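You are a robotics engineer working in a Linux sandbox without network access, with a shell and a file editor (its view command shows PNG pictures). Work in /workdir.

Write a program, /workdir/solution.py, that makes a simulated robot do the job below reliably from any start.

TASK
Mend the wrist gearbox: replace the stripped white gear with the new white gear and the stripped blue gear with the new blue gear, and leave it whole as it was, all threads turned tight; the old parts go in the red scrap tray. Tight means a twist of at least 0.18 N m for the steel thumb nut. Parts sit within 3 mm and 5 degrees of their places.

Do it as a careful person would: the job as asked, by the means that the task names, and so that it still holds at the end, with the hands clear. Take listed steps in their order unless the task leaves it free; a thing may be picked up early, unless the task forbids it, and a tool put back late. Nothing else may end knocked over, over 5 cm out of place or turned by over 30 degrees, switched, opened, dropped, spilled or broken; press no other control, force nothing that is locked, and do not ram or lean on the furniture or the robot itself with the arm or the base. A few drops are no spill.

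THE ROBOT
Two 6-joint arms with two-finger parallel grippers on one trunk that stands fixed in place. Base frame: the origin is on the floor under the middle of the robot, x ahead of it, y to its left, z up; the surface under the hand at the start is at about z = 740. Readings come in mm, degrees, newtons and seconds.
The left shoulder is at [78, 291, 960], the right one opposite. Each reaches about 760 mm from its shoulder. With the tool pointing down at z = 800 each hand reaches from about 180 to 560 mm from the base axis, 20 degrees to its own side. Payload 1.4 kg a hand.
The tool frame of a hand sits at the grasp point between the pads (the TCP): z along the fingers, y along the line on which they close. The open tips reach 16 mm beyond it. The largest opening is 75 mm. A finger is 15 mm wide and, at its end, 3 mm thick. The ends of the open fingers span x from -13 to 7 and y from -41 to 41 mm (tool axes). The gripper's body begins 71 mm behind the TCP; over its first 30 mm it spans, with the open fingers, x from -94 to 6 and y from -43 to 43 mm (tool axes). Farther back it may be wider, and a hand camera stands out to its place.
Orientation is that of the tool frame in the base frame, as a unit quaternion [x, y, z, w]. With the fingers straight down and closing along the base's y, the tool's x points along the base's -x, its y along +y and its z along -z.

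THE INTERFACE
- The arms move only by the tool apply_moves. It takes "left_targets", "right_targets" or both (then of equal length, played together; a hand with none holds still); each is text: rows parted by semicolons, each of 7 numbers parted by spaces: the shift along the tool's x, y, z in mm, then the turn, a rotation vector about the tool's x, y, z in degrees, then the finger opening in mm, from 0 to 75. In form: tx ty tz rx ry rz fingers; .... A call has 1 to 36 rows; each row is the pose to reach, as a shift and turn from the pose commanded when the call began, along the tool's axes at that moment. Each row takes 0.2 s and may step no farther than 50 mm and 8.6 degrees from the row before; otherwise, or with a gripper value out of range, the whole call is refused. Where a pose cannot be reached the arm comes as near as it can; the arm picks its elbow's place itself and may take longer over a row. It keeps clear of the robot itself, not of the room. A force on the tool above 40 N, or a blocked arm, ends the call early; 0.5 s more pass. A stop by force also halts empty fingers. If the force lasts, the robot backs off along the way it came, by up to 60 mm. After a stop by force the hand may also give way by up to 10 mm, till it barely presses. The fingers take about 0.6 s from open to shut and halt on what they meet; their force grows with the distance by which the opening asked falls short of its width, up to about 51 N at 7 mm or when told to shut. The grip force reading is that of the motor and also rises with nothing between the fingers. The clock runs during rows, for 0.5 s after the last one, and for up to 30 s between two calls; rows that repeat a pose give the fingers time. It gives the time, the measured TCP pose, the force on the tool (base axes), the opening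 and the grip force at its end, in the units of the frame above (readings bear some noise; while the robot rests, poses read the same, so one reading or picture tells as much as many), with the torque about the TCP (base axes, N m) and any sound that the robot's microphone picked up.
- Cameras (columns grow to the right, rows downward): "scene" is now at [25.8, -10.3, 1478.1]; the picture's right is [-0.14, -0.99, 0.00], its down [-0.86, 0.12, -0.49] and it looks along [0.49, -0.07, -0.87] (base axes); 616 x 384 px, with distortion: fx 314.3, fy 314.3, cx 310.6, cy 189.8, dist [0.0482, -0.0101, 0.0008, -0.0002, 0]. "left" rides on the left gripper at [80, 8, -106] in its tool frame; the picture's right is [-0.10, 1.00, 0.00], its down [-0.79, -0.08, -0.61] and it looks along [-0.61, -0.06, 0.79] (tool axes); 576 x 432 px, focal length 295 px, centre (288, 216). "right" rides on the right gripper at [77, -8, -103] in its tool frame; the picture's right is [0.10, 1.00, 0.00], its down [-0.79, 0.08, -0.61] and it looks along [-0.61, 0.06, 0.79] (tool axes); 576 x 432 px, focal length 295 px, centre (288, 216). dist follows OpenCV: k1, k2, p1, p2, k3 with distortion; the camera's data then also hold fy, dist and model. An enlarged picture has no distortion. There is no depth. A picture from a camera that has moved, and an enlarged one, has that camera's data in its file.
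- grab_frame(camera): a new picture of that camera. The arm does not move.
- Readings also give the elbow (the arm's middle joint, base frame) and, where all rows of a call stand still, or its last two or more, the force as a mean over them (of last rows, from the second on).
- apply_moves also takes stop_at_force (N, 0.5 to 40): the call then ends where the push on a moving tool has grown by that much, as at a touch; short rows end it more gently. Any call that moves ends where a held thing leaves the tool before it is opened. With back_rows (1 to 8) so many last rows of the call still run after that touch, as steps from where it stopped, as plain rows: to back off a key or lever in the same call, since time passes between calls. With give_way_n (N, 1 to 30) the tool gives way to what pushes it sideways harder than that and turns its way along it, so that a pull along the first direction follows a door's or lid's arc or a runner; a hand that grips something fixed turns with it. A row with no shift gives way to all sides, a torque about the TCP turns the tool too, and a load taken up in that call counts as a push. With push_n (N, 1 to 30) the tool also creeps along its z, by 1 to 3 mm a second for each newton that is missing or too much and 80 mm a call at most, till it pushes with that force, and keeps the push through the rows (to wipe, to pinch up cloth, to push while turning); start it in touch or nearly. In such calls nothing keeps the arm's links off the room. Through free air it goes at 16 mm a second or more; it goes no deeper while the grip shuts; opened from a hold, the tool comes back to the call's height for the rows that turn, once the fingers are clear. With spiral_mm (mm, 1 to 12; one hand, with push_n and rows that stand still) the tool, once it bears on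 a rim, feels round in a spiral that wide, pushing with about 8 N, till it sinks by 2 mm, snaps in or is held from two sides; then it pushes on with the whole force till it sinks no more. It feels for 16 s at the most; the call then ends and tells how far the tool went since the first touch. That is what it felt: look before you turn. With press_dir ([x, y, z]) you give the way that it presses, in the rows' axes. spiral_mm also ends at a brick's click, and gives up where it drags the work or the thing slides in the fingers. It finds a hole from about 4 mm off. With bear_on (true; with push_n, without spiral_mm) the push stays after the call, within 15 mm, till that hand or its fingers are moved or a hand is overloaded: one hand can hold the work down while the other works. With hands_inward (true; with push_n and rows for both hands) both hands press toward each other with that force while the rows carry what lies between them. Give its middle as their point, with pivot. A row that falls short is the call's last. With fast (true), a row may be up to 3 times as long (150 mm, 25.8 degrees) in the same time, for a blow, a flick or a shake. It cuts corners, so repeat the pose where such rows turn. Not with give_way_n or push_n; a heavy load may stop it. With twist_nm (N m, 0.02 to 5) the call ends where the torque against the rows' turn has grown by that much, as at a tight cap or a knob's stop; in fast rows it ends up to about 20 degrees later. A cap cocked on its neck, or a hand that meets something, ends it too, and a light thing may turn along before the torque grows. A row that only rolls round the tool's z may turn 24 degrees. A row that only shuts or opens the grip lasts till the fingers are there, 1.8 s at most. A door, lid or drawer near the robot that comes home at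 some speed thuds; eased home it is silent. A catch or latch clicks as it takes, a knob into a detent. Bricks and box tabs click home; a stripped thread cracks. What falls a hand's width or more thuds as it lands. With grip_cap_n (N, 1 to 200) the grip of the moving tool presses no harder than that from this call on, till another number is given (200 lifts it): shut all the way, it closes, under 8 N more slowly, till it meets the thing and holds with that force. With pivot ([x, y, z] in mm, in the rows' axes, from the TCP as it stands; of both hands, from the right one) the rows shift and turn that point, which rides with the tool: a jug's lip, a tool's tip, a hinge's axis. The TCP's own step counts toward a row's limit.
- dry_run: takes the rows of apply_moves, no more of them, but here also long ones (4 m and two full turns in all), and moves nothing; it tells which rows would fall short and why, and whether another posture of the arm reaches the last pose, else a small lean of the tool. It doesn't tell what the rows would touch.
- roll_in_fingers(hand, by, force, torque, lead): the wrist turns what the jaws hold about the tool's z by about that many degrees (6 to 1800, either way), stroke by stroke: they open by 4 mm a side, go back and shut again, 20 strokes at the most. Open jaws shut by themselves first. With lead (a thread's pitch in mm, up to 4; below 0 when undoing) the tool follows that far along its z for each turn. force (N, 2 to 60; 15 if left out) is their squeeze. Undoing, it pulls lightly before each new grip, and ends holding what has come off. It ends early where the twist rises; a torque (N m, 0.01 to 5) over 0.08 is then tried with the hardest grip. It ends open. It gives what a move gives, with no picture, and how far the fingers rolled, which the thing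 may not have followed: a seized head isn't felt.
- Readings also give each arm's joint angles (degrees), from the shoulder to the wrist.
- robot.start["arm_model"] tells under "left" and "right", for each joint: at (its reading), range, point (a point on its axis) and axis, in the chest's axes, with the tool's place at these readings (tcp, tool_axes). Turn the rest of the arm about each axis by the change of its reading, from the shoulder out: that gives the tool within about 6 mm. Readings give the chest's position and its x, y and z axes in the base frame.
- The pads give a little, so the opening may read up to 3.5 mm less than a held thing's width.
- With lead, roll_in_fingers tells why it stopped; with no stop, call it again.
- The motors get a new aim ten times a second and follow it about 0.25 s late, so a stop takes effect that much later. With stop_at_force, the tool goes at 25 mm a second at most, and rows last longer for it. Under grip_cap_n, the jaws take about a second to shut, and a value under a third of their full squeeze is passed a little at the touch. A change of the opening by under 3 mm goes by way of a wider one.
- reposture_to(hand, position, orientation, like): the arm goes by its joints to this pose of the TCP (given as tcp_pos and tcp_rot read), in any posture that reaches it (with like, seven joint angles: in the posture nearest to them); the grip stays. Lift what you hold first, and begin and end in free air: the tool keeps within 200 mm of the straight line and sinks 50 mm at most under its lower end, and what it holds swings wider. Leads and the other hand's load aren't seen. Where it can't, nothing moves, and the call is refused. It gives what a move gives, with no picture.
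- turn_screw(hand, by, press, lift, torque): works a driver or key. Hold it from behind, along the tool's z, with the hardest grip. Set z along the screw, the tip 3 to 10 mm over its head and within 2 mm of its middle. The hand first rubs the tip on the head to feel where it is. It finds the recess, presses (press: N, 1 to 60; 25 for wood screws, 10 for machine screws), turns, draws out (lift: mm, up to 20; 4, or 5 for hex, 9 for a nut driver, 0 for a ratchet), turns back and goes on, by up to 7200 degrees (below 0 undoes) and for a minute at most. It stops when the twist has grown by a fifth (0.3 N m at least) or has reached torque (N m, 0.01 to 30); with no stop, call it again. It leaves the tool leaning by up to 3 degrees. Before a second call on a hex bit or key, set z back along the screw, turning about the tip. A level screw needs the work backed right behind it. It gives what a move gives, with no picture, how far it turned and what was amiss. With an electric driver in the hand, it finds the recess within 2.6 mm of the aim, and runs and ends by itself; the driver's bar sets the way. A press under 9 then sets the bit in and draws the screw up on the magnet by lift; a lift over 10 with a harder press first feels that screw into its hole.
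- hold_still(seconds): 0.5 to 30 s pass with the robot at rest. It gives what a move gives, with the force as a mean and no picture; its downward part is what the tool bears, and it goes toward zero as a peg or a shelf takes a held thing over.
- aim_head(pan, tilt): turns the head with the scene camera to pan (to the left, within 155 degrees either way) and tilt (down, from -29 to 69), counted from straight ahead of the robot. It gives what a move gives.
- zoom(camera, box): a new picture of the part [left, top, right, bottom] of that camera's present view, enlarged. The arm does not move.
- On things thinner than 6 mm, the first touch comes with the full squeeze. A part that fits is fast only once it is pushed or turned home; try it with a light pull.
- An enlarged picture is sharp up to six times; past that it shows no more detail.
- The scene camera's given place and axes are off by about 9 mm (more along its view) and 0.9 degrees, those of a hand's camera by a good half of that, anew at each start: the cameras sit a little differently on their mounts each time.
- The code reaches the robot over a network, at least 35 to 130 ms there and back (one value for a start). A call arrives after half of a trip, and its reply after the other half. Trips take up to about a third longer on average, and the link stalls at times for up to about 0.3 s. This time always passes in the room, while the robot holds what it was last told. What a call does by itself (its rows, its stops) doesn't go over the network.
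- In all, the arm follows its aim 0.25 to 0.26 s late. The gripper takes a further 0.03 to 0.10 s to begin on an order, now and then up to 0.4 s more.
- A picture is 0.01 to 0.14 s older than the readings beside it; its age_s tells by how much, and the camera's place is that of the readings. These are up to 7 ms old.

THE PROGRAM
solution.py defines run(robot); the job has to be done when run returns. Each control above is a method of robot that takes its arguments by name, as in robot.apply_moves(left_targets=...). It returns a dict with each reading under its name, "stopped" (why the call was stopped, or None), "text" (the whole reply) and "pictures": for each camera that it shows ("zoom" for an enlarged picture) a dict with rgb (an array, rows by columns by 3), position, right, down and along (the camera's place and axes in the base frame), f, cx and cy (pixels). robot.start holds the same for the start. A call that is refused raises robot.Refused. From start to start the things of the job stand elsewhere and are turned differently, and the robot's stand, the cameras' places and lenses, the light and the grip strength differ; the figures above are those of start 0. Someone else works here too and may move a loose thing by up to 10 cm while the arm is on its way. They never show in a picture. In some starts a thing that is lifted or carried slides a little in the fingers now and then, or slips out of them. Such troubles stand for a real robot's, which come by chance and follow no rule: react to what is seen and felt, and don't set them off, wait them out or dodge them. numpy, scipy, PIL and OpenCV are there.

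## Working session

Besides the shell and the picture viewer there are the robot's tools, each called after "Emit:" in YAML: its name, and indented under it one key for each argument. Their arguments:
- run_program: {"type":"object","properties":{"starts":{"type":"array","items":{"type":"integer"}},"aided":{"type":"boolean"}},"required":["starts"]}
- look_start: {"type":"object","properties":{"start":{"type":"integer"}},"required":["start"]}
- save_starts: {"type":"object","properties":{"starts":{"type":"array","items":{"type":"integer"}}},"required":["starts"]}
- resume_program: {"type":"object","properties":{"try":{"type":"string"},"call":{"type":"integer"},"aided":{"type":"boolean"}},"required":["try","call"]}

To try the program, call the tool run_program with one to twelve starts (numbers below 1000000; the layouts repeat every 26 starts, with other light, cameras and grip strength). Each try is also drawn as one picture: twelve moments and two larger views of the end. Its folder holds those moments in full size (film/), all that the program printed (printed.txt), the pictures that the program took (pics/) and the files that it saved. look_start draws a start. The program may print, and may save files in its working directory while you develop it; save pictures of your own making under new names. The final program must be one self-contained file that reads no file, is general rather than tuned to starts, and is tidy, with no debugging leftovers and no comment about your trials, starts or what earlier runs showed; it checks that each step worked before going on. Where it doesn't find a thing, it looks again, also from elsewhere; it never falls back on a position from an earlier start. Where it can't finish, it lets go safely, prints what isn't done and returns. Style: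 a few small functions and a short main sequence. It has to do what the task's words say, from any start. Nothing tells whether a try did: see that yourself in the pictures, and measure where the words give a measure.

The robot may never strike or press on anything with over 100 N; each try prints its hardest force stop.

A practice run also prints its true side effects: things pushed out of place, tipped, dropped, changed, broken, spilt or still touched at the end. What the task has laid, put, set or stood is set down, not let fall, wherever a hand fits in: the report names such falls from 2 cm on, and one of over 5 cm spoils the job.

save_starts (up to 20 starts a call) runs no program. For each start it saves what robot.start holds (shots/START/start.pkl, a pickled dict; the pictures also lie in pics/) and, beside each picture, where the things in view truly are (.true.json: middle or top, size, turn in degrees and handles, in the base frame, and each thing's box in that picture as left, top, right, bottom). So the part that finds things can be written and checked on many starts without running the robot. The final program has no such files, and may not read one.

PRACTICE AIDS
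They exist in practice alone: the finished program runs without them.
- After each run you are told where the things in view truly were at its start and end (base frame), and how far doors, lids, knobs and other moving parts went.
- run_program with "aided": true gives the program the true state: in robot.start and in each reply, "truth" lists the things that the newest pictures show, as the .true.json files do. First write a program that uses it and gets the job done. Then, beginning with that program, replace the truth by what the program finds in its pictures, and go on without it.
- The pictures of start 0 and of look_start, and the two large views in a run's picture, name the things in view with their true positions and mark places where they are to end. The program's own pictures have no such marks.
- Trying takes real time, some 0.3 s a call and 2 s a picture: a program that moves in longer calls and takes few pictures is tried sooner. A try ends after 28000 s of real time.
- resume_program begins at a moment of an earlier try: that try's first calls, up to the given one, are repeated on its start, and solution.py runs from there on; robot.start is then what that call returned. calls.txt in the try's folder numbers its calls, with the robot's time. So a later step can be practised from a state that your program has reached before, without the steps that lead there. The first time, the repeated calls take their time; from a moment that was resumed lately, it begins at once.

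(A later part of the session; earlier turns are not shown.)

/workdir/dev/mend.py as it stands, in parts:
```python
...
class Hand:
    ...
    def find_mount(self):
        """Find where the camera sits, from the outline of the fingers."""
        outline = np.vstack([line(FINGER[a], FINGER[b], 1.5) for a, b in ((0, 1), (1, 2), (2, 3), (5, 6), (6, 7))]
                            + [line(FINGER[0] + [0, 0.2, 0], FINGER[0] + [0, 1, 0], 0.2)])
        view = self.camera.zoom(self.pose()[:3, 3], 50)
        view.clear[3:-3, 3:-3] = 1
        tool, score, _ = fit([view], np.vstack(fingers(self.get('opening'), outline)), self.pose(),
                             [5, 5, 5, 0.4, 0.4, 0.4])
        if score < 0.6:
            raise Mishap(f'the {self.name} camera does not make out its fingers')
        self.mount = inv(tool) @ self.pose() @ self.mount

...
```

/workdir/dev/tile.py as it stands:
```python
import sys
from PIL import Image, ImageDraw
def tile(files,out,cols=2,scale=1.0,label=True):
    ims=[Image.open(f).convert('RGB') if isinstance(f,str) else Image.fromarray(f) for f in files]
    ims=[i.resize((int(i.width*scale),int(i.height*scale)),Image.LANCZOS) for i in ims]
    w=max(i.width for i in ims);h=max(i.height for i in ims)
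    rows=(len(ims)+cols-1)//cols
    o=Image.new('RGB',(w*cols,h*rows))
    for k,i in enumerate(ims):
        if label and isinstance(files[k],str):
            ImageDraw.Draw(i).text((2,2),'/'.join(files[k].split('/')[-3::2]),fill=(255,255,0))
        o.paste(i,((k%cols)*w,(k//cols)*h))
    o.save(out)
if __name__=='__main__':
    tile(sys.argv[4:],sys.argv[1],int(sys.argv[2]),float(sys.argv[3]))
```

```bash
cd /workdir && sed -n 940,1490p dev/mend.py
```

```text
        """Record where a part is seen: standing on the table, in the tray, or loose."""
        part.pose, part.where = seen, 'loose'
        if self.tray.pose is not None and (abs(apply(inv(self.tray.pose), seen[:3, 3])) < (45, 65, 40)).all():
            part.where = 'tray'
        elif tipped(seen) < 6 and seen[2, 3] < TABLE + 6:
            part.pose, part.where = pose((*seen[:2, 3], TABLE), heading(seen[:3, 0]) * UP), 'table'

    def orient(self, hand, point):
        """Correct a hand's idea of its pose by a look at the gearbox near a point."""
        views = [hand.camera.wide(), hand.camera.zoom((point + apply(self.box.pose, 60 * UP)) / 2, 85)]
        hand.correct(views, self.outline(self.box, self.box.pose, views[0].eye), self.box.pose)

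    def use(self, hand):
        for other in self.hands:
            if other is not hand:
                other.park()

    def awkwardness(self, hand, part, place, tool):
        """The cost of working with the tool so on a part at place; infinite where it has no room."""
        ribs = np.vstack([line(FINGER[a], FINGER[b], 8)[:, :3] for a, b in ((1, 2), (2, 3), (3, 4), (5, 6), (6, 7), (7, 8))])
        points = apply(tool, np.vstack([BODY, *fingers(part.opening, np.vstack([FINGER, ribs]))]))
        others = self.known(but=part)
        clutter = self.survey.read(self.room, points) + 0.3 * (points[:, 2] - TABLE)
        room = np.min([other.distance(points) for other in others] + [clutter], axis=0)
        room[:len(BODY)] = np.minimum(room[:len(BODY)] - 5, points[:len(BODY), 2] - TABLE)
        if room.min() < 1:
            return np.inf
        eye, top = apply(tool, hand.mount[:3, 3]) + 45 * UP, apply(place, part.top[::4, :3])
        hidden = np.any([other.hides(top, eye, other.pose) for other in others], axis=0).mean()
        facing = wrap(heading(-tool[:3, 0]) - 0.7 * heading(place[:3, 3] - hand.chain.points[0]))
        tight = (20 - room[:len(BODY)].min()).clip(0) + 2 * (10 - room.min()).clip(0)
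        return 0.15 * abs(facing) + tight + 40 * hidden

    def stance(self, hand, part, place, grasp):
        """The best pose of the tool for a grasp on a part at place, after its cost."""
        radial, options = heading(place[:3, 3] - hand.chain.points[0]), []
        ahead = radial - heading(-(place @ grasp)[:3, 0])
        for angle in ahead + np.arange(-90, 91, 15) if part.round else (0,):
            tool = place @ spin(angle) @ grasp
            options.append((self.awkwardness(hand, part, place, tool), tool))
        return hand.easiest(options)

    def pick_plans(self, part, goal):
        """Costs, hands and poses to take a part by its neck, if possible such that it also reaches the goal."""
        plans, part.width = [], part.neck[1]
        for hand, yaw in product(self.hands, (0,) if part.round else (-90, 90)):
            for tilt in (22, 28, 34, 40, 46, 52, 57, 61, 63):
                grasp = part.grasp(yaw, tilt)
                cost = tilt + 6 * hand.parked
                if all(cost < plan[0] for plan in plans):
                    pick, tool = self.stance(hand, part, part.pose, grasp)
                    if tool is not None and goal is not None:
                        cost += min(self.stance(hand, part, goal, grasp)[0] + 4 * max(0, tilt - 30), 80)
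                    plans.append((cost + pick, hand, tool))
        return plans

    def righting_plans(self, part):
        """Costs, hands and poses to take a fallen part by its rim, such that the wrist can turn it most upright."""
        holds, part.width = [], part.rim[1]
        for yaw, tilt in product(range(0, 360, 15), range(-180, 180, 6)):
            tool = part.pose @ aim(part.rim[0] * UP, yaw, tilt) @ pose(3 * UP)
            tool = nudge(tool, max(0, TABLE + 1.5 - headroom(tool, part.opening)) * UP)
            sunk = apply(inv(tool), apply(part.pose, part.rim[0] * UP))[2]
            if tool[2, 2] < -0.5 and abs(tool[2, 1]) < 0.45 and sunk < 17:
                holds.append((abs(tilt - np.clip(tilt, -45, 48)) + 40 * abs(tool[2, 1]) + 0.2 * lean(tool), tool))
        for hand in self.hands:
            cost, tool = hand.easiest([(cost + 0.5 * self.awkwardness(hand, part, part.pose, tool), tool)
                                       for cost, tool in holds])
            yield cost, hand, tool

    def plan_pick(self, part, goal):
        """The hand and the pose to take a part with."""
        tool = None
        if tipped(part.pose) < 35:
            _, hand, tool = min(self.pick_plans(part, goal), key=first)
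        if tool is None and part.round and part.where != 'gearbox':
            _, hand, tool = min(self.righting_plans(part), key=first)
            part.where = 'loose'
        if tool is None:
            raise Stuck(f'no hand can take the {part.name}')
        return hand, tool

    def way_out(self, part):
        """The sideways shift after which a part can be lifted past its neighbours."""
        column = np.vstack([apply(part.pose, part.top[::3, :3]) + height * UP for height in (8, 30, 60)])
        shifts = [apply(spin(angle), (length, 0, 0)) for length in (0, 8, 16, 24) for angle in range(0, 360, 30)]
        return max(shifts, key=lambda shift: min(7, *(other.distance(column + shift).min() for other in
                                                      self.known(but=part))) - 0.05 * norm(shift))

    def free_places(self, part):
        """Places on the bare table for a part, the handiest first."""
        box = self.box.pose
        handy = apply(box, (-110, 0, 0)) * [1, 0.5, 1]
        points = np.array([(x, y, TABLE) for x in range(310, 450, 15) for y in range(-360, 361, 20)])
        for point in points[np.argsort(norm(points - handy, axis=1))]:
            place = nudge(box, point - box[:3, 3])
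            rim = apply(place, part.top[::3, :3] * [1, 1, 0])
            if min(self.survey.read(self.room, rim).min(), *(t.distance(rim).min() for t in self.known(but=part))) > 30:
                yield place

    def goal(self, part, where):
        """The pose that a part is to have in the gearbox or in the tray; None for the table."""
        if where == 'gearbox':
            return self.box.pose @ part.seat @ pose(THREAD * (part in self.nuts) * UP)
        if where == 'tray':
            inside = [other for other in self.parts if other.where == 'tray' and other is not part]
            slots = [self.tray.pose @ pose((0, y, 4)) for y in ((-30, 30, -44, 44) if inside else (-30, 30))]
            return max(slots, key=lambda slot: min([min(56, norm(gap(slot, other.pose)[:2])) for other in inside],
                                                   default=-abs(slot[1, 3])))
        return None


# ------------------------------------------------------------------ handling

def prepare(bench):
    """Find the things, and let each hand learn its errors in front of the gearbox."""
    bench.find(bench.box, bench.tray, bench.new_white, bench.new_blue)
    middle = apply(bench.box.pose, 60 * UP)
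    for hand in sorted(bench.hands, key=lambda hand: hand.side * middle[1]):
        bench.use(hand)
        radial, looks = heading(middle - hand.chain.points[0]), 0
        for yaw, back in ((radial / 2, 80), (radial + 35, 50), (radial - 35, 50), (radial, 110), (0, 50), (0, 90)):
            tools = [aim(apply(pose(middle, yaw * UP), (-back, 0, 85)), yaw, tilt) for tilt in (22, 30, 38, 46)]
            try:
                hand.travel(next(filter(hand.reaches, tools), tools[-1]), opening=50)
                if not looks:
                    hand.find_mount()
                bench.orient(hand, middle)
                looks += 1
            except Mishap as mishap:
                print(mishap)
            if looks == 3:
                break
        else:
            raise Stuck(f'the {hand.name} hand cannot find its bearings')


def take(hand, part):
    """Shut the fingers on a part and check that they have it."""
    hand.grip(0)
    if abs(hand.get('opening') - part.width) > 3:
        hand.grip(part.opening)
        raise Mishap(f'the fingers missed the {part.name}')


def draw_off(bench, hand, part):
    """Lift a part off its pin."""
    top = max(bench.box.pose[2, 3] + part.entry, part.pose[2, 3] + 5)
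    for _ in range(4):
        if not hand.rise(top + 8 - part.pose[2, 3], step=5, stop_at_force=20):
            return
    raise Mishap(f'the {part.name} does not come off')


def sight(bench, hand, part):
    """Correct the pose of a part that is outside the gearbox by a look from the hand over it."""
    doubt = [9, 9, 4, *part.doubt(0, 1.5)[3:]] if part.where == 'table' else part.doubt(7, 4)
    seen, score = bench.see(hand.camera, part, part.pose, doubt)
    if score < 0.45:
        raise Mishap(f'the {part.name} is not where it was')
    if part.round:
        seen = seen @ spin(-twist(inv(part.pose) @ seen)[5])
    part.pose = pose(seen[:3, 3], heading(seen[:3, 0]) * UP) if part.where == 'table' else seen


def pick(bench, part, where):
    """Take a part from where it is, with a hand that suits where it is to go."""
    hand, tool = bench.plan_pick(part, bench.goal(part, where))
    bench.use(hand)
    grasp = inv(part.pose) @ tool
    if part.where == 'gearbox':
        hand.travel(nudge(tool, (TABLE + 135 - tool[2, 3]) * UP), opening=part.opening)
        bench.orient(hand, part.pose[:3, 3])
    else:
        hand.travel(nudge(tool, 45 * UP), opening=part.opening + 10)
    try:
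        if part.where != 'gearbox':
            sight(bench, hand, part)
            hand.move(nudge(part.pose @ grasp, 30 * UP), opening=part.opening)
        if hand.feel(part.pose @ grasp) > 5:
            raise Mishap(f'the fingers do not get down to the {part.name}')
        take(hand, part)
    except Mishap:
        part.lose()
        raise
    hand.part, hand.grasp = part, inv(part.pose) @ hand.pose()
    source, part.where = part.where, 'hand' if part.where in ('table', 'gearbox') else 'loose'
    if source == 'table':
        hand.glide(nudge(hand.command, bench.way_out(part) + 2 * UP), step=8, stop_at_force=20)
    else:
        draw_off(bench, hand, part)
    return hand


def check_grasp(bench, hand):
    """See how the part sits in the fingers, where it may have slid or swung; whether it is made out."""
    part = hand.part
    for swing, doubt in [(0, 2)] + [(swing, 5) for swing in (0, 20, -20, 40, -40, 60, -60)]:
        guess = hand.pose() @ pose(12 * UP, (0, swing, 0)) @ pose(-12 * UP) @ inv(hand.grasp)
        seen, score = bench.see(hand.camera, part, guess, part.doubt(doubt, doubt))
        if score > 0.42:
            swung = lean(inv(part.pose) @ seen) > 6
            hand.grasp, part.pose = inv(seen) @ hand.pose(), seen
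            if swung:
                raise Mishap(f'the {part.name} has swung in the fingers')
            return True
    return False


def release(hand, where):
    part, hand.part = hand.part, None
    part.where = where
    hand.grip(part.opening)
    hand.rise(45, step=15, rest=1)


def set_down(bench, hand, place):
    """Stand the held part at place, by touch, and check that it stands there."""
    part = hand.part
    hand.travel(nudge(place @ hand.grasp, 45 * UP))
    check_grasp(bench, hand)
    if hand.feel(place @ hand.grasp, beyond=15) > 18:
        raise Mishap(f'the {part.name} does not come to stand')
    release(hand, 'loose')
    seen, score = bench.see(hand.camera, part, part.pose, part.doubt(3, 1.5 if tipped(place) < 5 else 5))
    if score > 0.45:
        bench.note(part, seen)
    else:
        part.lose()


def resting_holds(hand):
    """The tool's poses over a place for the held part there: upright or, failing that, as little tipped as can be."""
    for tip in range(0, 140, 5):
        T = pose(turn=np.sign(tilt_of(hand.grasp)) * tip * hand.grasp[:3, 1])
        T = nudge(T, -hand.part.hull(T)[:, 2].min() * UP)
        if headroom(T @ hand.grasp, hand.part.width) > (2 if tip else -6):
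            yield tip, T @ hand.grasp


def lay_aside(bench, hand):
    """Set the held part down on a free piece of table."""
    holds = list(islice(resting_holds(hand), 5 if hand.part.where == 'loose' else 2))
    for rank, place in enumerate(bench.free_places(hand.part)):
        for tip, hold in holds:
            allowance = 20 + rank / 2 + 20 * (hand.part.where == 'loose') - 5 * (tip - holds[0][0])
            cost, tool = bench.stance(hand, hand.part, place, hold) if allowance > 0 else (np.inf, None)
            if cost < allowance:
                return set_down(bench, hand, tool @ inv(hand.grasp))
    raise Stuck(f'there is no room to put the {hand.part.name} down')


def check_tray(bench, hand, tool):
    """See, from a little way back, that the tray is still there."""
    back = unit(tool[:3, 0] * [1, 1, 0])
    hand.travel(nudge(tool, 50 * back + 75 * UP))
    seen, score = bench.see(hand.camera, bench.tray, bench.tray.pose, [10, 10, 4, 1.5, 1.5, 3])
    if score < 0.5:
        bench.find(bench.tray)
        raise Mishap('the tray was not where it had been')
    bench.shift(bench.tray, pose((*seen[:2, 3], TABLE), heading(seen[:3, 0]) * UP))


def line_up(hand, target):
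    """Bring the held part to 3 mm over a target, correcting the arm's lag on the way down."""
    heights = (9, 6, 4, 3, 3, 3, 3)
    for height, lower_next in zip(heights, heights[1:]):
        miss = gap(nudge(target, height * UP), hand.part.pose)
        if height == heights[-1] and norm(miss[:2]) < 0.5 and norm(miss[3:]) < 0.6:
            return
        way = gap(nudge(target, lower_next * UP) @ hand.grasp, hand.pose())
        hand.glide(nudge(hand.command, way[:3], way[3:]), rest=1)


def slide_on(bench, hand, seat):
    """Feel the held part down its pin: search at the pin's tip, turn where teeth meet."""
    part = hand.part
    entry = bench.box.pose[2, 3] + part.entry
    for attempt in range(10):
        hand.rise(seat[2, 3] - 4 - part.pose[2, 3], step=3, stop_at_force=8 + attempt)
        if part.pose[2, 3] < seat[2, 3] + 1.5:
            return
        if part.pose[2, 3] > entry - 3 and attempt:
            if attempt > 3:
                break
            hand.glide(hand.command, rest=2, push_n=8, spiral_mm=4, press_dir=(-hand.pose()[2, :3]).tolist())
        elif part.pose[2, 3] < seat[2, 3] + 10 and part.round:
            hand.turn(seat[:3, 3], 3, stop_at_force=20)
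    if part.pose[2, 3] > entry - 3:
        hand.rise(15, stop_at_force=20)
        raise Mishap(f'the {part.name} does not find its pin')


def install(bench, hand, tool):
    """Put the held part onto its pin in the gearbox, and check that it has gone home."""
    part = hand.part
    seat = tool @ inv(hand.grasp)
    over = nudge(seat, (bench.box.pose[2, 3] + part.entry - seat[2, 3]) * UP)
    aside = np.zeros(3) if part.round else -50 * bench.box.pose[:3, 0]
    hand.travel(nudge(over, aside + 18 * UP) @ hand.grasp)
    if not check_grasp(bench, hand):
        return lay_aside(bench, hand)
    bench.orient(hand, seat[:3, 3])
    if part.round:
        over = over @ spin(wrap(heading(part.pose[:3, 0]) - heading(over[:3, 0])))
    hand.move(nudge(over, 9 * UP) @ hand.grasp, step=15, rest=1)
    line_up(hand, over)
    slide_on(bench, hand, seat)
    release(hand, 'gearbox')
    seen, score = bench.see(hand.camera, part, part.pose, [1.5, 1.5, 3, 0.7, 0.7, 3.6 if part.round else 0.7])
    height = seen[2, 3] - seat[2, 3]
    part.pose = bench.goal(part, 'gearbox')
    if score < 0.4 or height > 2.5:
        part.lose()
        raise Mishap(f'the {part.name} has not gone home')


def put(bench, hand, where):
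    """Put the held part where it is to go or, if this hold does not suit that, down for a new one."""
    part = hand.part
    tool = None
    if where != 'table' and part.where != 'loose':
        tool = bench.stance(hand, part, bench.goal(part, where), hand.grasp)[1]
    if tool is None or lean(tool) > 43:
        lay_aside(bench, hand)
    elif where == 'gearbox':
        install(bench, hand, tool)
    else:
        check_tray(bench, hand, tool)
        place = tool @ inv(hand.grasp)
        set_down(bench, hand, nudge(place, bench.goal(part, where)[:3, 3] - place[:3, 3]))


def bring(bench, part, where):
    """Move a part to the 'table', the 'tray' or the 'gearbox', trying again after mishaps."""
    for _ in range(14):
        try:
            if part.pose is None:
                bench.hunt(part)
            if part.where == where:
                return
            hand = next((hand for hand in bench.hands if hand.part is part), None) or pick(bench, part, where)
            put(bench, hand, where)
        except Mishap as mishap:
            print(mishap)
    raise Stuck(f'the {part.name} cannot be brought to the {where}')


# ------------------------------------------------------------------ nuts

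class Wrench:
    """A hand at a nut on its stud, turning it in strokes about the stud."""
    STEP = 12

    def __init__(self, bench, nut):
        self.bench, self.nut = bench, nut
        _, self.hand, self.tilt, self.yaws = min(self.plans(), key=first)
        if len(self.yaws) < 4:
            raise Stuck(f'no hand can turn the {nut.name}')
        self.sweep = self.STEP * (len(self.yaws) - 1)

    def plans(self):
        """For each hand and tilt: a cost, and the run of headings that it can sweep."""
        for hand in self.bench.hands:
            radial = heading(self.nut.pose[:3, 3] - hand.chain.points[0])
            for tilt in (22, 28, 34):
                usable = [yaw for yaw in radial + self.STEP * np.arange(-5, 6) if hand.reaches(self.tool(yaw, tilt))
                          and self.bench.awkwardness(hand, self.nut, self.nut.pose, self.tool(yaw, tilt)) < np.inf]
                run = max(np.split(usable, np.flatnonzero(np.diff(usable) > 1.5 * self.STEP) + 1), key=len)
                strain = max((hand.strain(self.tool(yaw, tilt)) for yaw in run), default=0)
                yield tilt + 3 * hand.parked - 4 * len(run) + strain / 2, hand, tilt, run

    def tool(self, yaw, tilt):
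        return aim(apply(self.nut.pose, 6.5 * UP), yaw, tilt)

    def hover(self):
        self.bench.use(self.hand)
        self.hand.travel(nudge(self.tool(np.median(self.yaws), self.tilt), 30 * UP), opening=self.nut.opening)
        self.bench.orient(self.hand, self.nut.pose[:3, 3])

    def approach(self, way):
        """Put the open fingers round the nut, ready for a stroke: way is 1 to undo, -1 to do up."""
        start = self.tool(self.yaws[::way][0], self.tilt)
        self.hover()
        self.hand.move(nudge(start, 15 * UP))
        if self.hand.feel(start) > 4:
            raise Mishap(f'the fingers do not get down to the {self.nut.name}')
        take(self.hand, self.nut)
        self.hand.grip(self.nut.opening)
        self.hand.resync()

    def stroke(self, way, fineness=1):
        """The commands of one stroke, with the nut followed along its thread."""
        seat, commands = self.bench.box.pose @ self.nut.seat, []
        yaws = np.linspace(*self.yaws[::way][[0, -1]], fineness * (len(self.yaws) - 1) + 1)
        for yaw in yaws:
            commands.append(self.hand.solve(self.tool(yaw, self.tilt))[0])
            height = self.nut.pose[2, 3] - seat[2, 3] + way * self.sweep / len(yaws) / 360
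            self.nut.pose = nudge(seat, np.clip(height, 0, THREAD) * UP)
        return commands

    def spin(self, way, turns):
        """Quick strokes for about so many turns; the fingers end open at the start of a stroke."""
        for _ in range(int(turns * 360 / self.sweep)):
            commands = self.stroke(way)
            ahead, back = [self.hand.command, *commands[1:], commands[-1]], [*commands[::-2], commands[0]]
            if self.hand.play(ahead + back, [0] * len(ahead) + [self.nut.opening] * len(back), fast=True):
                raise Mishap(f'the hand was stopped at the {self.nut.name}')

    def go_back(self, way):
        self.hand.grip(self.nut.opening)
        self.hand.resync()
        self.hand.move(self.tool(self.yaws[::way][0], self.tilt), step=10)

    def pull_off(self):
        """Try the nut with a light pull; if it comes, the hand keeps it."""
        take(self.hand, self.nut)
        start = self.hand.pose()
        self.hand.rise(9, step=3, stop_at_force=10)
        if gap(self.hand.pose(), start)[2] < 4 or self.hand.get('opening') < self.nut.width - 5:
            return False
        self.hand.part, self.hand.grasp, self.nut.where = self.nut, inv(self.nut.pose) @ start, 'hand'
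        return True

    def tighten(self):
        """One slow stroke that ends at a twist; whether the nut then bears the full twist."""
        take(self.hand, self.nut)
        commands = self.stroke(-1, fineness=2)[1:]
        if self.hand.play(commands, [0] * len(commands), twist_nm=0.22):
            for _ in range(5):
                self.hand.turn(self.nut.pose[:3, 3], -4)
                if self.hand.get('moment')[2] > TIGHT:
                    return True
        self.go_back(-1)
        return False

    def leave(self):
        """Let go of the nut, and see whether it is down on the bar."""
        self.hand.grip(self.nut.opening)
        self.hover()
        seat = self.bench.box.pose @ self.nut.seat
        seen, score = self.bench.see(self.hand.camera, self.nut, seat, [1, 1, 3, 0.7, 0.7, 3.6])
        if score < 0.4:
            raise Mishap(f'the {self.nut.name} is not seen on its stud')
        height = gap(seen, seat)[2]
        self.nut.pose = seat if height < 3 else nudge(seat, height * UP)
        return height < 3


def still_on(bench, nut):
    """After a mishap: find the nut, and tell whether it is still on its stud."""
    before = nut.pose
    nut.lose()
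    bench.hunt(nut)
    if norm(gap(nut.pose, before)[:2]) < 9 and tipped(nut.pose) < 8:
        nut.pose, nut.where = before, 'gearbox'
    return nut.where == 'gearbox'


def unscrew(bench, nut):
    """Undo a nut till it comes off."""
    for _ in range(3):
        try:
            wrench = Wrench(bench, nut)
            wrench.approach(1)
            wrench.spin(1, THREAD + 0.6 - gap(nut.pose, bench.box.pose @ nut.seat)[2])
            for _ in range(5):
                if wrench.pull_off():
                    return
                wrench.go_back(1)
                wrench.spin(1, 0.7)
        except Mishap as mishap:
            print(mishap)
        if not still_on(bench, nut):
            return
    raise Stuck(f'the {nut.name} does not come off')


def screw_on(bench, nut):
    """Put a nut on its stud, run it down and tighten it. One that binds on the way is started afresh."""
    for _ in range(4):
        bring(bench, nut, 'gearbox')
        try:
            wrench = Wrench(bench, nut)
            wrench.approach(-1)
            wrench.spin(-1, gap(nut.pose, bench.box.pose @ nut.seat)[2] - 0.1)
            if not any(wrench.tighten() for _ in range(10)):
                raise Mishap(f'the {nut.name} turns on without getting tight')
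            if wrench.leave():
                return
            unscrew(bench, nut)
        except Mishap as mishap:
            print(mishap)
            still_on(bench, nut)
    raise Stuck(f'the {nut.name} does not get tight')


# ------------------------------------------------------------------ the job

def steps(bench):
    """The job in the leaflet's order: what each step does, its function and its arguments."""
    yield 'find the things', prepare
    for nut in bench.nuts:
        yield f'unscrew the {nut.name}', unscrew, nut
        yield f'lay the {nut.name} aside', bring, nut, 'table'
    for part in (bench.bar, bench.brass):
        yield f'take the {part.name} off', bring, part, 'table'
    for part in (bench.old_blue, bench.old_white):
        yield f'scrap the {part.name}', bring, part, 'tray'
    for part in (bench.new_white, bench.new_blue, bench.brass, bench.bar):
        yield f'fit the {part.name}', bring, part, 'gearbox'
    for nut in bench.nuts:
        yield f'screw the {nut.name} on', screw_on, nut


def lower(bench, hand):
    """As a last resort, lower the held part where it is till it touches, and let go."""
    hand.feel(nudge(hand.pose(), (TABLE - hand.part.pose[2, 3]) * UP), beyond=10)
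    release(hand, 'loose')


def withdraw(bench):
    """Put down whatever is held and take the hands clear."""
    for hand in sorted(bench.hands, key=lambda hand: hand.parked):
        for put_down in (lay_aside, lay_aside, lower):
            try:
                if hand.part:
                    put_down(bench, hand)
                hand.park()
            except (Mishap, Stuck, bench.robot.Refused) as trouble:
                print(trouble)


def run(robot):
    bench = Bench(robot)
    to_do = list(steps(bench))
    try:
        while to_do:
            _, step, *arguments = to_do[0]
            step(bench, *arguments)
            to_do.pop(0)
        print('The gearbox is mended.')
    except (Mishap, Stuck, robot.Refused) as trouble:
        print(f'Stopped: {trouble}. Not done: ' + '; '.join(step[0] for step in to_do) + '.')
    withdraw(bench)
```

```bash
cd /workdir && cat dev/harness.py dev/wrapper.py; ls runs
```

```text
"""Development wrapper: logs, overlays, checkpoints."""
import gzip,sys,os,json,pickle,time,traceback
sys.path.insert(0,'/workdir/dev')
import numpy as np, cv2
import mend
from mend import *
np.set_printoptions(precision=1,suppress=True,linewidth=220)
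LOG=open('log.txt','a')
class G: quiet=False; rng=None; drop=None; robot=None; n=0; clock=0; truth=None; bench=None; shots=0; gy=None
def log(*a): print('%4d %5.0f'%(G.n,G.clock),*a,file=LOG,flush=True)
class Proxy:
    def __getattr__(s,name):
        if name.startswith('__'): raise AttributeError(name)
        f=getattr(G.robot,name)
        if name in('start','Refused'): return f
        def call(**k):
            dropped=inject(name,k)
            try: r=f(**k)
            except G.robot.Refused as e:
                log('REFUSED',name,str(e)[:200]);raise
            G.n+=1;G.clock=r.get('clock',G.clock)
            if r.get('truth'): G.truth=r['truth']
            if name in('apply_moves','reposture_to'):
                h=k.get('hand') or ('left' if 'left_targets' in k else 'right')
                rows=k.get(h+'_targets','').split(';')
                extra=[l for l in r['text'].split('\n') if not l.startswith(('left_','right_','left joints','right joints','clock','chest','head pan'))]
                extra=' '.join(extra).replace('Moved.','').replace(': the force on the tool changed by as much as was asked; the commanded pose now lies on the row\'s line, as far along as the tool got','')
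                log('  .',h[0],name[:3],len(rows),' '.join('%.0f'%float(v) for v in rows[-1].split()),{a:b for a,b in k.items() if a in('stop_at_force','twist_nm','push_n','fast','grip_cap_n')} or '','=>',np.array(r[h+'_tcp_pos']),'o',r[h+'_opening'],'F',np.array(r[h+'_ft_force']).round(),'Mz',r[h+'_moment'][2],'e%.0f'%r[h+'_joint angles'][3],extra[:260])
            if dropped:
                G.robot.hold_still(seconds=1);G.n+=2;r=dict(G.robot.apply_moves(**{h+'_targets':'0 0 0 0 0 0 0'}),stopped='injected')
            return r
        return call
def inject(name,k):
    """Practice only: let the held part go somewhere on its way."""
    if name!='apply_moves' or G.drop is None: return
    h=next((h for h in G.bench.hands if h.part and h.name+'_targets' in k),None)
    if h is None or 'push_n' in k: return
    rows=[r.split() for r in k[h.name+'_targets'].split(';')];last=np.zeros(3)
    if float(rows[0][6])>0: return
    for i,r in enumerate(rows):
        p=np.array(r[:3],float);G.drop-=norm(p-last);last=p
        if G.drop<0:
            for q in rows[i:]: q[6]='%.1f'%(h.part.width+10)
            k[h.name+'_targets']=';'.join(' '.join(q) for q in rows[:i+2]);G.drop=None
            G.lost=h.part;log('DROP',h.part.name,'about',apply(h.command@pose(p)@inv(h.grasp),(0,0,0)));return True
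def true_of(thing,place):
    if not G.truth: return ''
    name=thing.name.replace('new ','').replace('left ','steel ').replace('right ','steel ')
    ts=[np.array(t['centre']) for t in G.truth if t['name']==name and 'centre' in t]
    if G.gy is None:
        for t in G.truth:
            if t['name']=='bearing bar': G.gy=round(t['centre'][1]/50)*50
    if not ts or G.bench.box.pose is None or G.gy is None: return ''
    top=max([thing.height]+[r.high for r in thing.rods])
    est=apply(inv(G.bench.box.pose)@place,top/2*UP)+(490,G.gy,740)
    t=min(ts,key=lambda t:norm(t-est))
    return 'est-true %s'%(est-t)
def overlay(view,outline,T,tag):
    im=view.image.clip(0,255).astype(np.uint8)[...,::-1].copy()
    seen,uv,n=view.trace(moved(T,outline))
    for p in uv: cv2.circle(im,(int(round(p[0]*16)),int(round(p[1]*16))),6,(0,255,0),-1,cv2.LINE_AA,4)
    cv2.putText(im,tag,(4,14),0,.45,(0,255,255),1)
    os.makedirs('ov',exist_ok=True);cv2.imwrite('ov/%04d.jpg'%G.n,im)
_vi=View.__init__
def vi(v,p,*a): _vi(v,p,*a);v.raw=p['rgb']
View.__init__=vi
_fit=mend.fit
def fit_(views,outline,guess,doubt):
    if G.quiet: return _fit(views,outline,guess,doubt)
    r=_fit(views,outline,guess,doubt);G.last=(r,twist(inv(guess)@r[0]))
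    overlay(views[-1],outline,r[0],'        %.2f'%(r[1]))
    vs=[dict(v.__dict__,image=None) for v in views];pickle.dump((vs,outline,guess,doubt),gzip.open('ov/%04d.pkl.gz'%G.n,'wb',1));return r
mend.fit=fit_
_see=Bench.see
def see(b,camera,thing,guess,doubt):
    T,s=_see(b,camera,thing,guess,doubt)
    log('see',camera.name,thing.name,'%.2f'%s,T[:3,3],'lean',gap(T,pose(turn=heading(T[:3,0])*UP))[3:5],'d',gap(T,guess),true_of(thing,T));return T,s
Bench.see=see
_cor=Hand.correct
def cor(h,*a):
    before=h.pose()
    try: _cor(h,*a)
    finally: log('orient',h.name,'%.2f'%G.last[0][1],'d',gap(h.pose(),before),'off',gap(h.pose(),h.read_pose()))
Hand.correct=cor
_fm=Hand.find_mount
def fm(h):
    try: _fm(h)
    finally: log('mount',h.name,'%.2f'%G.last[0][1],h.mount[:3,3])
Hand.find_mount=fm
def traced(owner,name):
    f=getattr(owner,name)
    def g(*a,**k):
        log('>',name,*[getattr(x,'name',x) for x in a if isinstance(x,(str,Thing,Hand,int,float))])
        r=f(*a,**k)
        for h in G.bench.hands:
            if h.part and h.part.pose is not None and name in('line_up','slide_on','draw_off','pull_off'):
                log('<',name,h.part.name,'to seat',twist(inv(G.bench.box.pose@h.part.seat)@h.part.pose))
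        return r
    setattr(owner,name,g)
for o,ns in((mend,'pick put install line_up slide_on set_down lay_aside draw_off release check_tray'),(Wrench,'approach spin pull_off tighten'),(Bench,'find hunt')):
    for n in ns.split():
        if hasattr(o,n): traced(o,n)
_lr=Bench.look_round
def lr(b,cam,part,point):
    t0=time.time();G.quiet=True
    try: e,s,T=_lr(b,cam,part,point)
    finally: G.quiet=False
    log('look_round',cam.name,part.name,point[:2],'%.0fs %.2f'%(time.time()-t0,s),*((T[:3,3],'tip %d'%tipped(T),true_of(part,T)) if s else ()))
    if s>.4:
        overlay(G.view,b.outline(part,T,G.view.eye),T,'%.2f'%s);pickle.dump((b,cam.name,part.name,point,dict(G.view.__dict__,image=None)),gzip.open('ov/%04d.hunt.gz'%G.n,'wb',1))
    return e,s,T
Bench.look_round=lr
_zoom=Camera.zoom
def zoom(*a): G.view=_zoom(*a);return G.view
Camera.zoom=zoom
_note=Bench.note
def note(b,part,T):
    _note(b,part,T);log('note',part.name,part.where,'tip %d'%tipped(T),[(t['centre'],t['tilt']) for t in G.truth or () if t['name']==short(part) and 'centre' in t])
Bench.note=note
def short(p): return p.name.replace('new ','').replace('left ','steel ').replace('right ','steel ')
_pp=Bench.plan_pick
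def pp(b,part,goal):
    t0=time.time();h,tool=_pp(b,part,goal);log('plan',h.name,'%.0fs tilt %d head %d slope %.2f needed %d width %d'%(time.time()-t0,tilt_of(tool),heading(-tool[:3,0]),tool[2,1],tilt_of(inv(part.pose)@tool),part.width));return h,tool
Bench.plan_pick=pp
def say(*a): log('PRINT',*a);print(G.n,*a)
mend.print=say
def run(robot):
    G.robot=robot;cfg=json.load(open('/workdir/dev/cfg.json'));t0=time.time()
    if cfg.get('resume'):
        bench,i,G.n,G.gy=pickle.load(open('/workdir/'+cfg['resume'],'rb'))
    else: bench,i=Bench(Proxy()),0
    G.bench=bench
    todo=list(steps(bench))
    try:
        for k in range(i,min(len(todo),cfg.get('until',99))):
            name,fn,*a=todo[k]
            keep=bench.survey
            pickle.dump((bench,k,G.n,G.gy),open('ck%02d.pkl'%k,'wb'))
            G.rng=np.random.default_rng([k,int(abs(bench.box.pose[0,3])*100) if k else 0,cfg.get('seed',0)])
            G.drop=G.rng.uniform(*cfg['drop']) if k in cfg.get('steps',()) and G.rng.random()<cfg.get('p',1) else None
            log('==== STEP',k,name,'real %.0f'%(time.time()-t0));fn(bench,*a)
        else: say('done')
    except (Mishap,Stuck,robot.Refused) as e: say('STOPPED in step',k,name,repr(e))
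    except Exception: say('CRASH in step',k,traceback.format_exc()[-900:]);return
    if cfg.get('until',99)==99: withdraw(bench)
    log('end real %.0f'%(time.time()-t0))
import sys
sys.path.insert(0, '/workdir/dev')
import harness


def run(robot):
    harness.run(robot)
002_start1
004_start0
005_start0
006_start0
007_start0
008_start0
008_start2
008_start7
009_start0
009_start2
009_start7
010_start0
011_start0
012_start0
013_start0
014_start0
015_start0
016_start0
017_start0
018_start52
018_start53
018_start57
018_start60
018_start62
018_start65
018_start68
018_start69
018_start71
018_start72
018_start74
018_start77
019_start16
020_start0
020_start57
021_start0
021_start57
022_start1
022_start17
022_start19
022_start3
022_start4
022_start57
022_start6
022_start68
023_start10
023_start11
023_start18
023_start8
024_start43
024_start54
024_start59
024_start61
025_start12
025_start13
025_start14
025_start19
```

```bash
cd /workdir && sed -i 's/\[5, 5, 5, 0.4, 0.4, 0.4\]/[9, 9, 9, 0.4, 0.4, 0.4]/' dev/mend.py && grep -n "STEP 5" -A70 runs/025_start13/log.txt | cut -c1-260 | tail -72
```

```text
148: 143   318 ==== STEP 5 take the bearing bar off real 460
149- 143   318 > pick bearing bar table
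150- 143   318 plan left 0s tilt 22 head -90 slope 0.00 needed 22 width 30
151- 144   342   . l app 14 -102 -478 93 40 1 98 43  => [487.1  54.8 904.8] o 43.5 F [-8.  3. -1.] Mz -0.02 e54 
152- 145   343   . l app 2 11 0 28 -0 -0 0 43  => [487.5  55.6 873.7] o 43.5 F [ 2. -1.  1.] Mz 0.01 e60 
153- 148   344 orient left 0.68 d [-1.1  0.3 -1.   0.2  0.2 -0.1] off [ 8.1 -8.7 -0.5  0.1 -0.  -2.2]
154- 149   347   . l app 10 13 2 34 -0 -0 0 43 {'stop_at_force': 8} => [490.2  55.  838.6] o 43.5 F [-1.  0.  0.] Mz 0.02 e64 
155- 150   349   . l app 1 0 0 0 0 0 0 0  => [489.2  55.  837.1] o 29.6 F [-2.  1.  1.] Mz 0.0 e65 
156- 150   349 > draw_off left bearing bar
157- 151   350   . l app 6 -11 -0 -26 0 0 -0 0 {'stop_at_force': 20} => [488.4  56.  862.8] o 29.6 F [ 0.  0. -3.] Mz 0.02 e62 
158- 151   350 < draw_off bearing bar to seat [-0.4  0.9 25.7  0.  -0.1  0.1]
159- 151   350 > put left table
160- 151   350 > lay_aside left
161- 151   350 > set_down left
162- 151   350 DROP bearing bar about [491.4  50.3 870.6]
163- 152   352   . l app 2 -16 -0 -39 0 0 -0 40  => [489.9  54.6 908.6] o 39.7 F [-2.  0. -2.] Mz 0.02 e52 
164- 154   352 PRINT the bearing bar slipped out of the fingers
165- 154   352 > hunt bearing bar
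166- 155   355   . l rep 1   => [488.3  54.7 906.5] o 0.0 F [ 4. -3.  1.] Mz 0.03 e52 
167- 156   360   . l app 18 382 -251 -197 -39 -1 -98 0  => [223.2 474.5 947.6] o 0.0 F [0. 2. 1.] Mz -0.04 e126 
168- 159   361 see scene bearing bar 0.50 [496.6  41.1 822.2] lean [ 0.  -2.6] d [-1.2  0.   2.2  0.  -2.6  0.2] est-true [-1.4 -0.   2.2]
169- 160   361 look_round scene bearing bar [497.4  42. ] 5s 0.20 [501.4  43.  752.1] tip 20 est-true [  2.2   1.6 -68.1]
170- 161   361 look_round scene bearing bar [497.4 -33. ] 6s 0.19 [498.5 -73.2 742.6] tip 1 est-true [   1.1 -114.2  -77.4]
171- 162   361 look_round scene bearing bar [497.4 117. ] 5s 0.28 [469.4 146.7 741.8] tip 1 est-true [-28.9 105.4 -78.2]
172- 163   361 look_round scene bearing bar [412.4  42. ] 8s 0.55 [496.7  52.6 714.3] tip 20 est-true [  -2.4   11.  -105.9]
173- 164   361 look_round scene bearing bar [496.7  52.6] 10s 0.52 [488.7  43.  771.5] tip 18 est-true [-10.4   1.9 -48.7]
174- 164   361 note bearing bar loose tip 18 [([490.0, 50.0, 824.0], 0)]
175- 164   361 > pick bearing bar table
176- 164   361 PRINT STOPPED in step 5 take the bearing bar off Stuck('no hand can take the bearing bar')
177- 164   361 end real 528
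```

```bash
cd /workdir && ls runs/025_start13/ov | tail -8; python3 dev/tile.py /tmp/a.png 2 1.3 runs/025_start13/ov/0159.jpg runs/025_start13/ov/0163.jpg runs/025_start13/ov/0164.jpg; grep -h "see scene" runs/025_start*/log.txt | cut -c1-200
```

```text
0148.jpg
0148.pkl.gz
0159.jpg
0159.pkl.gz
0163.hunt.gz
0163.jpg
0164.hunt.gz
0164.jpg
   9     7 see scene gearbox 0.76 [498.1 -56.2 743.7] lean [-0.1 -0.9] d [ 0.1 -0.2  3.7 -0.1 -0.9 -0.5] 
  10     7 see scene red scrap tray 0.83 [ 490.3 -343.6  751.5] lean [ 0.2 -0.5] d [10.3 -9.6 11.5  0.2 -0.5 -0.5] est-true [-7.7  2.7 11.3]
  11     7 see scene new white gear 0.81 [491.  312.1 739.2] lean [-0.4 -0.5] d [-1.   0.1 -0.8 -0.4 -0.5 -0.2] est-true [-0.   1.5 -0.8]
  12     7 see scene new blue gear 0.78 [641.8 291.  742.7] lean [-0.5 -0.3] d [ 1.8  1.   2.7 -0.5 -0.3 -0. ] est-true [-0.9 -0.2  2.2]
  78   168 see scene left thumb nut 0.80 [499.9  32.4 834. ] lean [ 0.3 -0.5] d [-1.4  0.8  0.   0.3 -0.5 -0. ] est-true [-1.4  0.8  0.5]
 138   313 see scene right thumb nut 0.19 [ 494.1 -143.3  829.9] lean [-0.3 -0.9] d [-5.6  1.2 -4.1 -0.3 -0.9  0. ] est-true [112.3  -9.9  90.4]
 199   429 see scene stripped blue gear 0.69 [499.6 -56.6 790.1] lean [-0.4 -0.4] d [-0.9 -0.1  0.1 -0.4 -0.4 -2.2] est-true [-1.  -0.   0.6]
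 296   560 see scene new blue gear 0.16 [497.2 -65.1 788.5] lean [ 1.5 -0.5] d [-3.2 -8.6 -1.5  1.5 -0.5 -1.2] est-true [-140.3 -361.    48. ]
 347   633 see scene brass gear 0.18 [494.5 -79.6 794.1] lean [-1.3  0.2] d [-5.6  8.4 -4.9 -1.3  0.3  1.6] est-true [  83.3 -115.    54.1]
 395   698 see scene bearing bar 0.22 [495.6 -59.6 816.8] lean [-0.3 -0.4] d [-4.8 -3.1 -3.2 -0.3 -0.4  0.5] est-true [173.2 -35.2  76.8]
   9     9 see scene gearbox 0.76 [490.4  40.4 751.9] lean [ 0.  -0.7] d [-5.6  0.4 11.9  0.  -0.7 -0.2] 
  10     9 see scene red scrap tray 0.84 [ 486.2 -247.4  755.8] lean [ 0.6 -0.2] d [ 8.2 -7.4 15.8  0.6 -0.2  0. ] est-true [-10.5   1.3  15.5]
  11     9 see scene new white gear 0.78 [379.  127.4 745.5] lean [ 0.2 -0.2] d [-3.  -0.6  5.5  0.2 -0.2 -2.9] est-true [-5.2  0.8  5.5]
  12     9 see scene new blue gear 0.78 [428.4 433.6 746.4] lean [ 0.1 -0.2] d [-3.6 -4.4  6.4  0.1 -0.2  0.7] est-true [-5.1  4.2  5.9]
 121   293 see scene right thumb nut 0.71 [496.6 -48.7 835.4] lean [-0.6 -0.8] d [-0.9 -1.8  1.4 -0.6 -0.8 -0. ] est-true [-1.  -1.7  1.9]
 141   318 see scene right thumb nut 0.18 [490.4 -48.9 829.3] lean [-0.2 -1. ] d [-7.1 -2.  -4.7 -0.2 -1.   0. ] est-true [104.8  -5.   89.8]
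 159   361 see scene bearing bar 0.50 [496.6  41.1 822.2] lean [ 0.  -2.6] d [-1.2  0.   2.2  0.  -2.6  0.2] est-true [-1.4 -0.   2.2]
   9    10 see scene gearbox 0.71 [491.4 -30.6 724.4] lean [1.2 0.6] d [ 11.4   1.4 -15.6   1.2   0.5   2.3] 
  10    10 see scene red scrap tray 0.66 [ 473.6 -306.3  739.1] lean [0.6 0.6] d [-0.4  1.7 -0.9  0.6  0.6 -0.9] est-true [-4.7 13.5 -1.2]
  11    10 see scene new white gear 0.76 [547.4 178.3 734.8] lean [1.2 0.6] d [ 3.4  0.3 -5.2  1.2  0.6 -5.3] est-true [ 5.  -1.3 -5.2]
  12    10 see scene new blue gear 0.69 [460.9 304.4 739.4] lean [0.8 0.8] d [ 2.9  2.4 -0.6  0.8  0.8 -2.7] est-true [ 4.8 -3.1 -1.1]
   9     9 see scene gearbox 0.25 [541.3 540.5 734.9] lean [-4.3 -0.7] d [ 5.3 -1.5 -5.1 -4.3 -0.7 -0.2] 
  10     9 see scene gearbox 0.72 [485.  -32.5 749.3] lean [ 0.4 -0.2] d [-5.   1.5  9.3  0.4 -0.2  0.3] 
  11     9 see scene red scrap tray 0.83 [ 489.7 -323.4  741.3] lean [ 1.2 -0.5] d [-2.3  0.6  1.3  1.2 -0.5  0.8] est-true [-2.9 -0.8  1.1]
  12     9 see scene new white gear 0.74 [415.1 296.2 747.7] lean [0.4 0.2] d [-4.9 -3.8  7.7  0.4  0.2  2.8] est-true [-4.6  2.4  7.7]
  13     9 see scene new blue gear 0.73 [598.  -97.9 744.1] lean [0.6 0.4] d [-2.   0.1  4.1  0.6  0.4  3.1] est-true [-2.1  0.2  3.6]
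  79   170 see scene left thumb nut 0.73 [490.1  55.5 835.9] lean [ 0.3 -0.3] d [-0.1  0.4  1.9  0.3 -0.3 -0. ] est-true [-0.1  0.4  2.4]
 139   315 see scene right thumb nut 0.78 [ 490.6 -122.9  835.5] lean [-0.1 -0.2] d [-0.7 -2.   1.5 -0.1 -0.2 -0. ] est-true [-0.7 -2.   2. ]
 302   537 see scene new blue gear 0.18 [488.6 -40.6 788.8] lean [ 2.7 -0.3] d [-2.1 -7.7 -1.2  2.7 -0.2 -4.3] est-true [-112.2   60.6   48.3]
 350   604 see scene brass gear 0.19 [485.7 -56.2 795.4] lean [-1.2 -0.2] d [-5.2  8.1 -3.6 -1.2 -0.2 -0.6] est-true [  87.8 -109.1   55.4]
 367   633 see scene brass gear 0.18 [485.9 -58.4 795.4] lean [-0.5 -0.8] d [-5.   5.9 -3.6 -0.5 -0.8 -2.5] est-true [ 100.9 -135.5   55.4]
 412   693 see scene bearing bar 0.26 [487.5 -32.8 818.5] lean [ 0.4 -0.1] d [-3.2  0.1 -1.5  0.4 -0.1 -0.2] est-true [173.7  88.1  78.5]
 579  1035 see scene right thumb nut 0.28 [ 484.4 -120.2  829.5] lean [-0.6 -1.5] d [-6.8  0.7 -4.5 -0.6 -1.5 -0. ] est-true [  -7.  -175.2    2. ]
 594  1127 see scene right thumb nut 0.24 [ 484.9 -120.3  829.3] lean [ 0.2 -0.8] d [-6.4  0.6 -4.7  0.2 -0.8 -0. ] est-true [  -6.5 -175.4    1.8]
 605  1165 see scene right thumb nut 0.23 [ 484.8 -120.6  829.5] lean [-0.2 -0.6] d [-6.4  0.3 -4.5 -0.2 -0.6  0. ] est-true [  -6.5 -175.7    2. ]
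 677  1532 see scene right thumb nut 0.27 [ 484.6 -120.   829.4] lean [-0.  -0.9] d [-6.6  0.9 -4.6 -0.  -0.9 -0. ] est-true [  60.3 -138.1   83.9]
```

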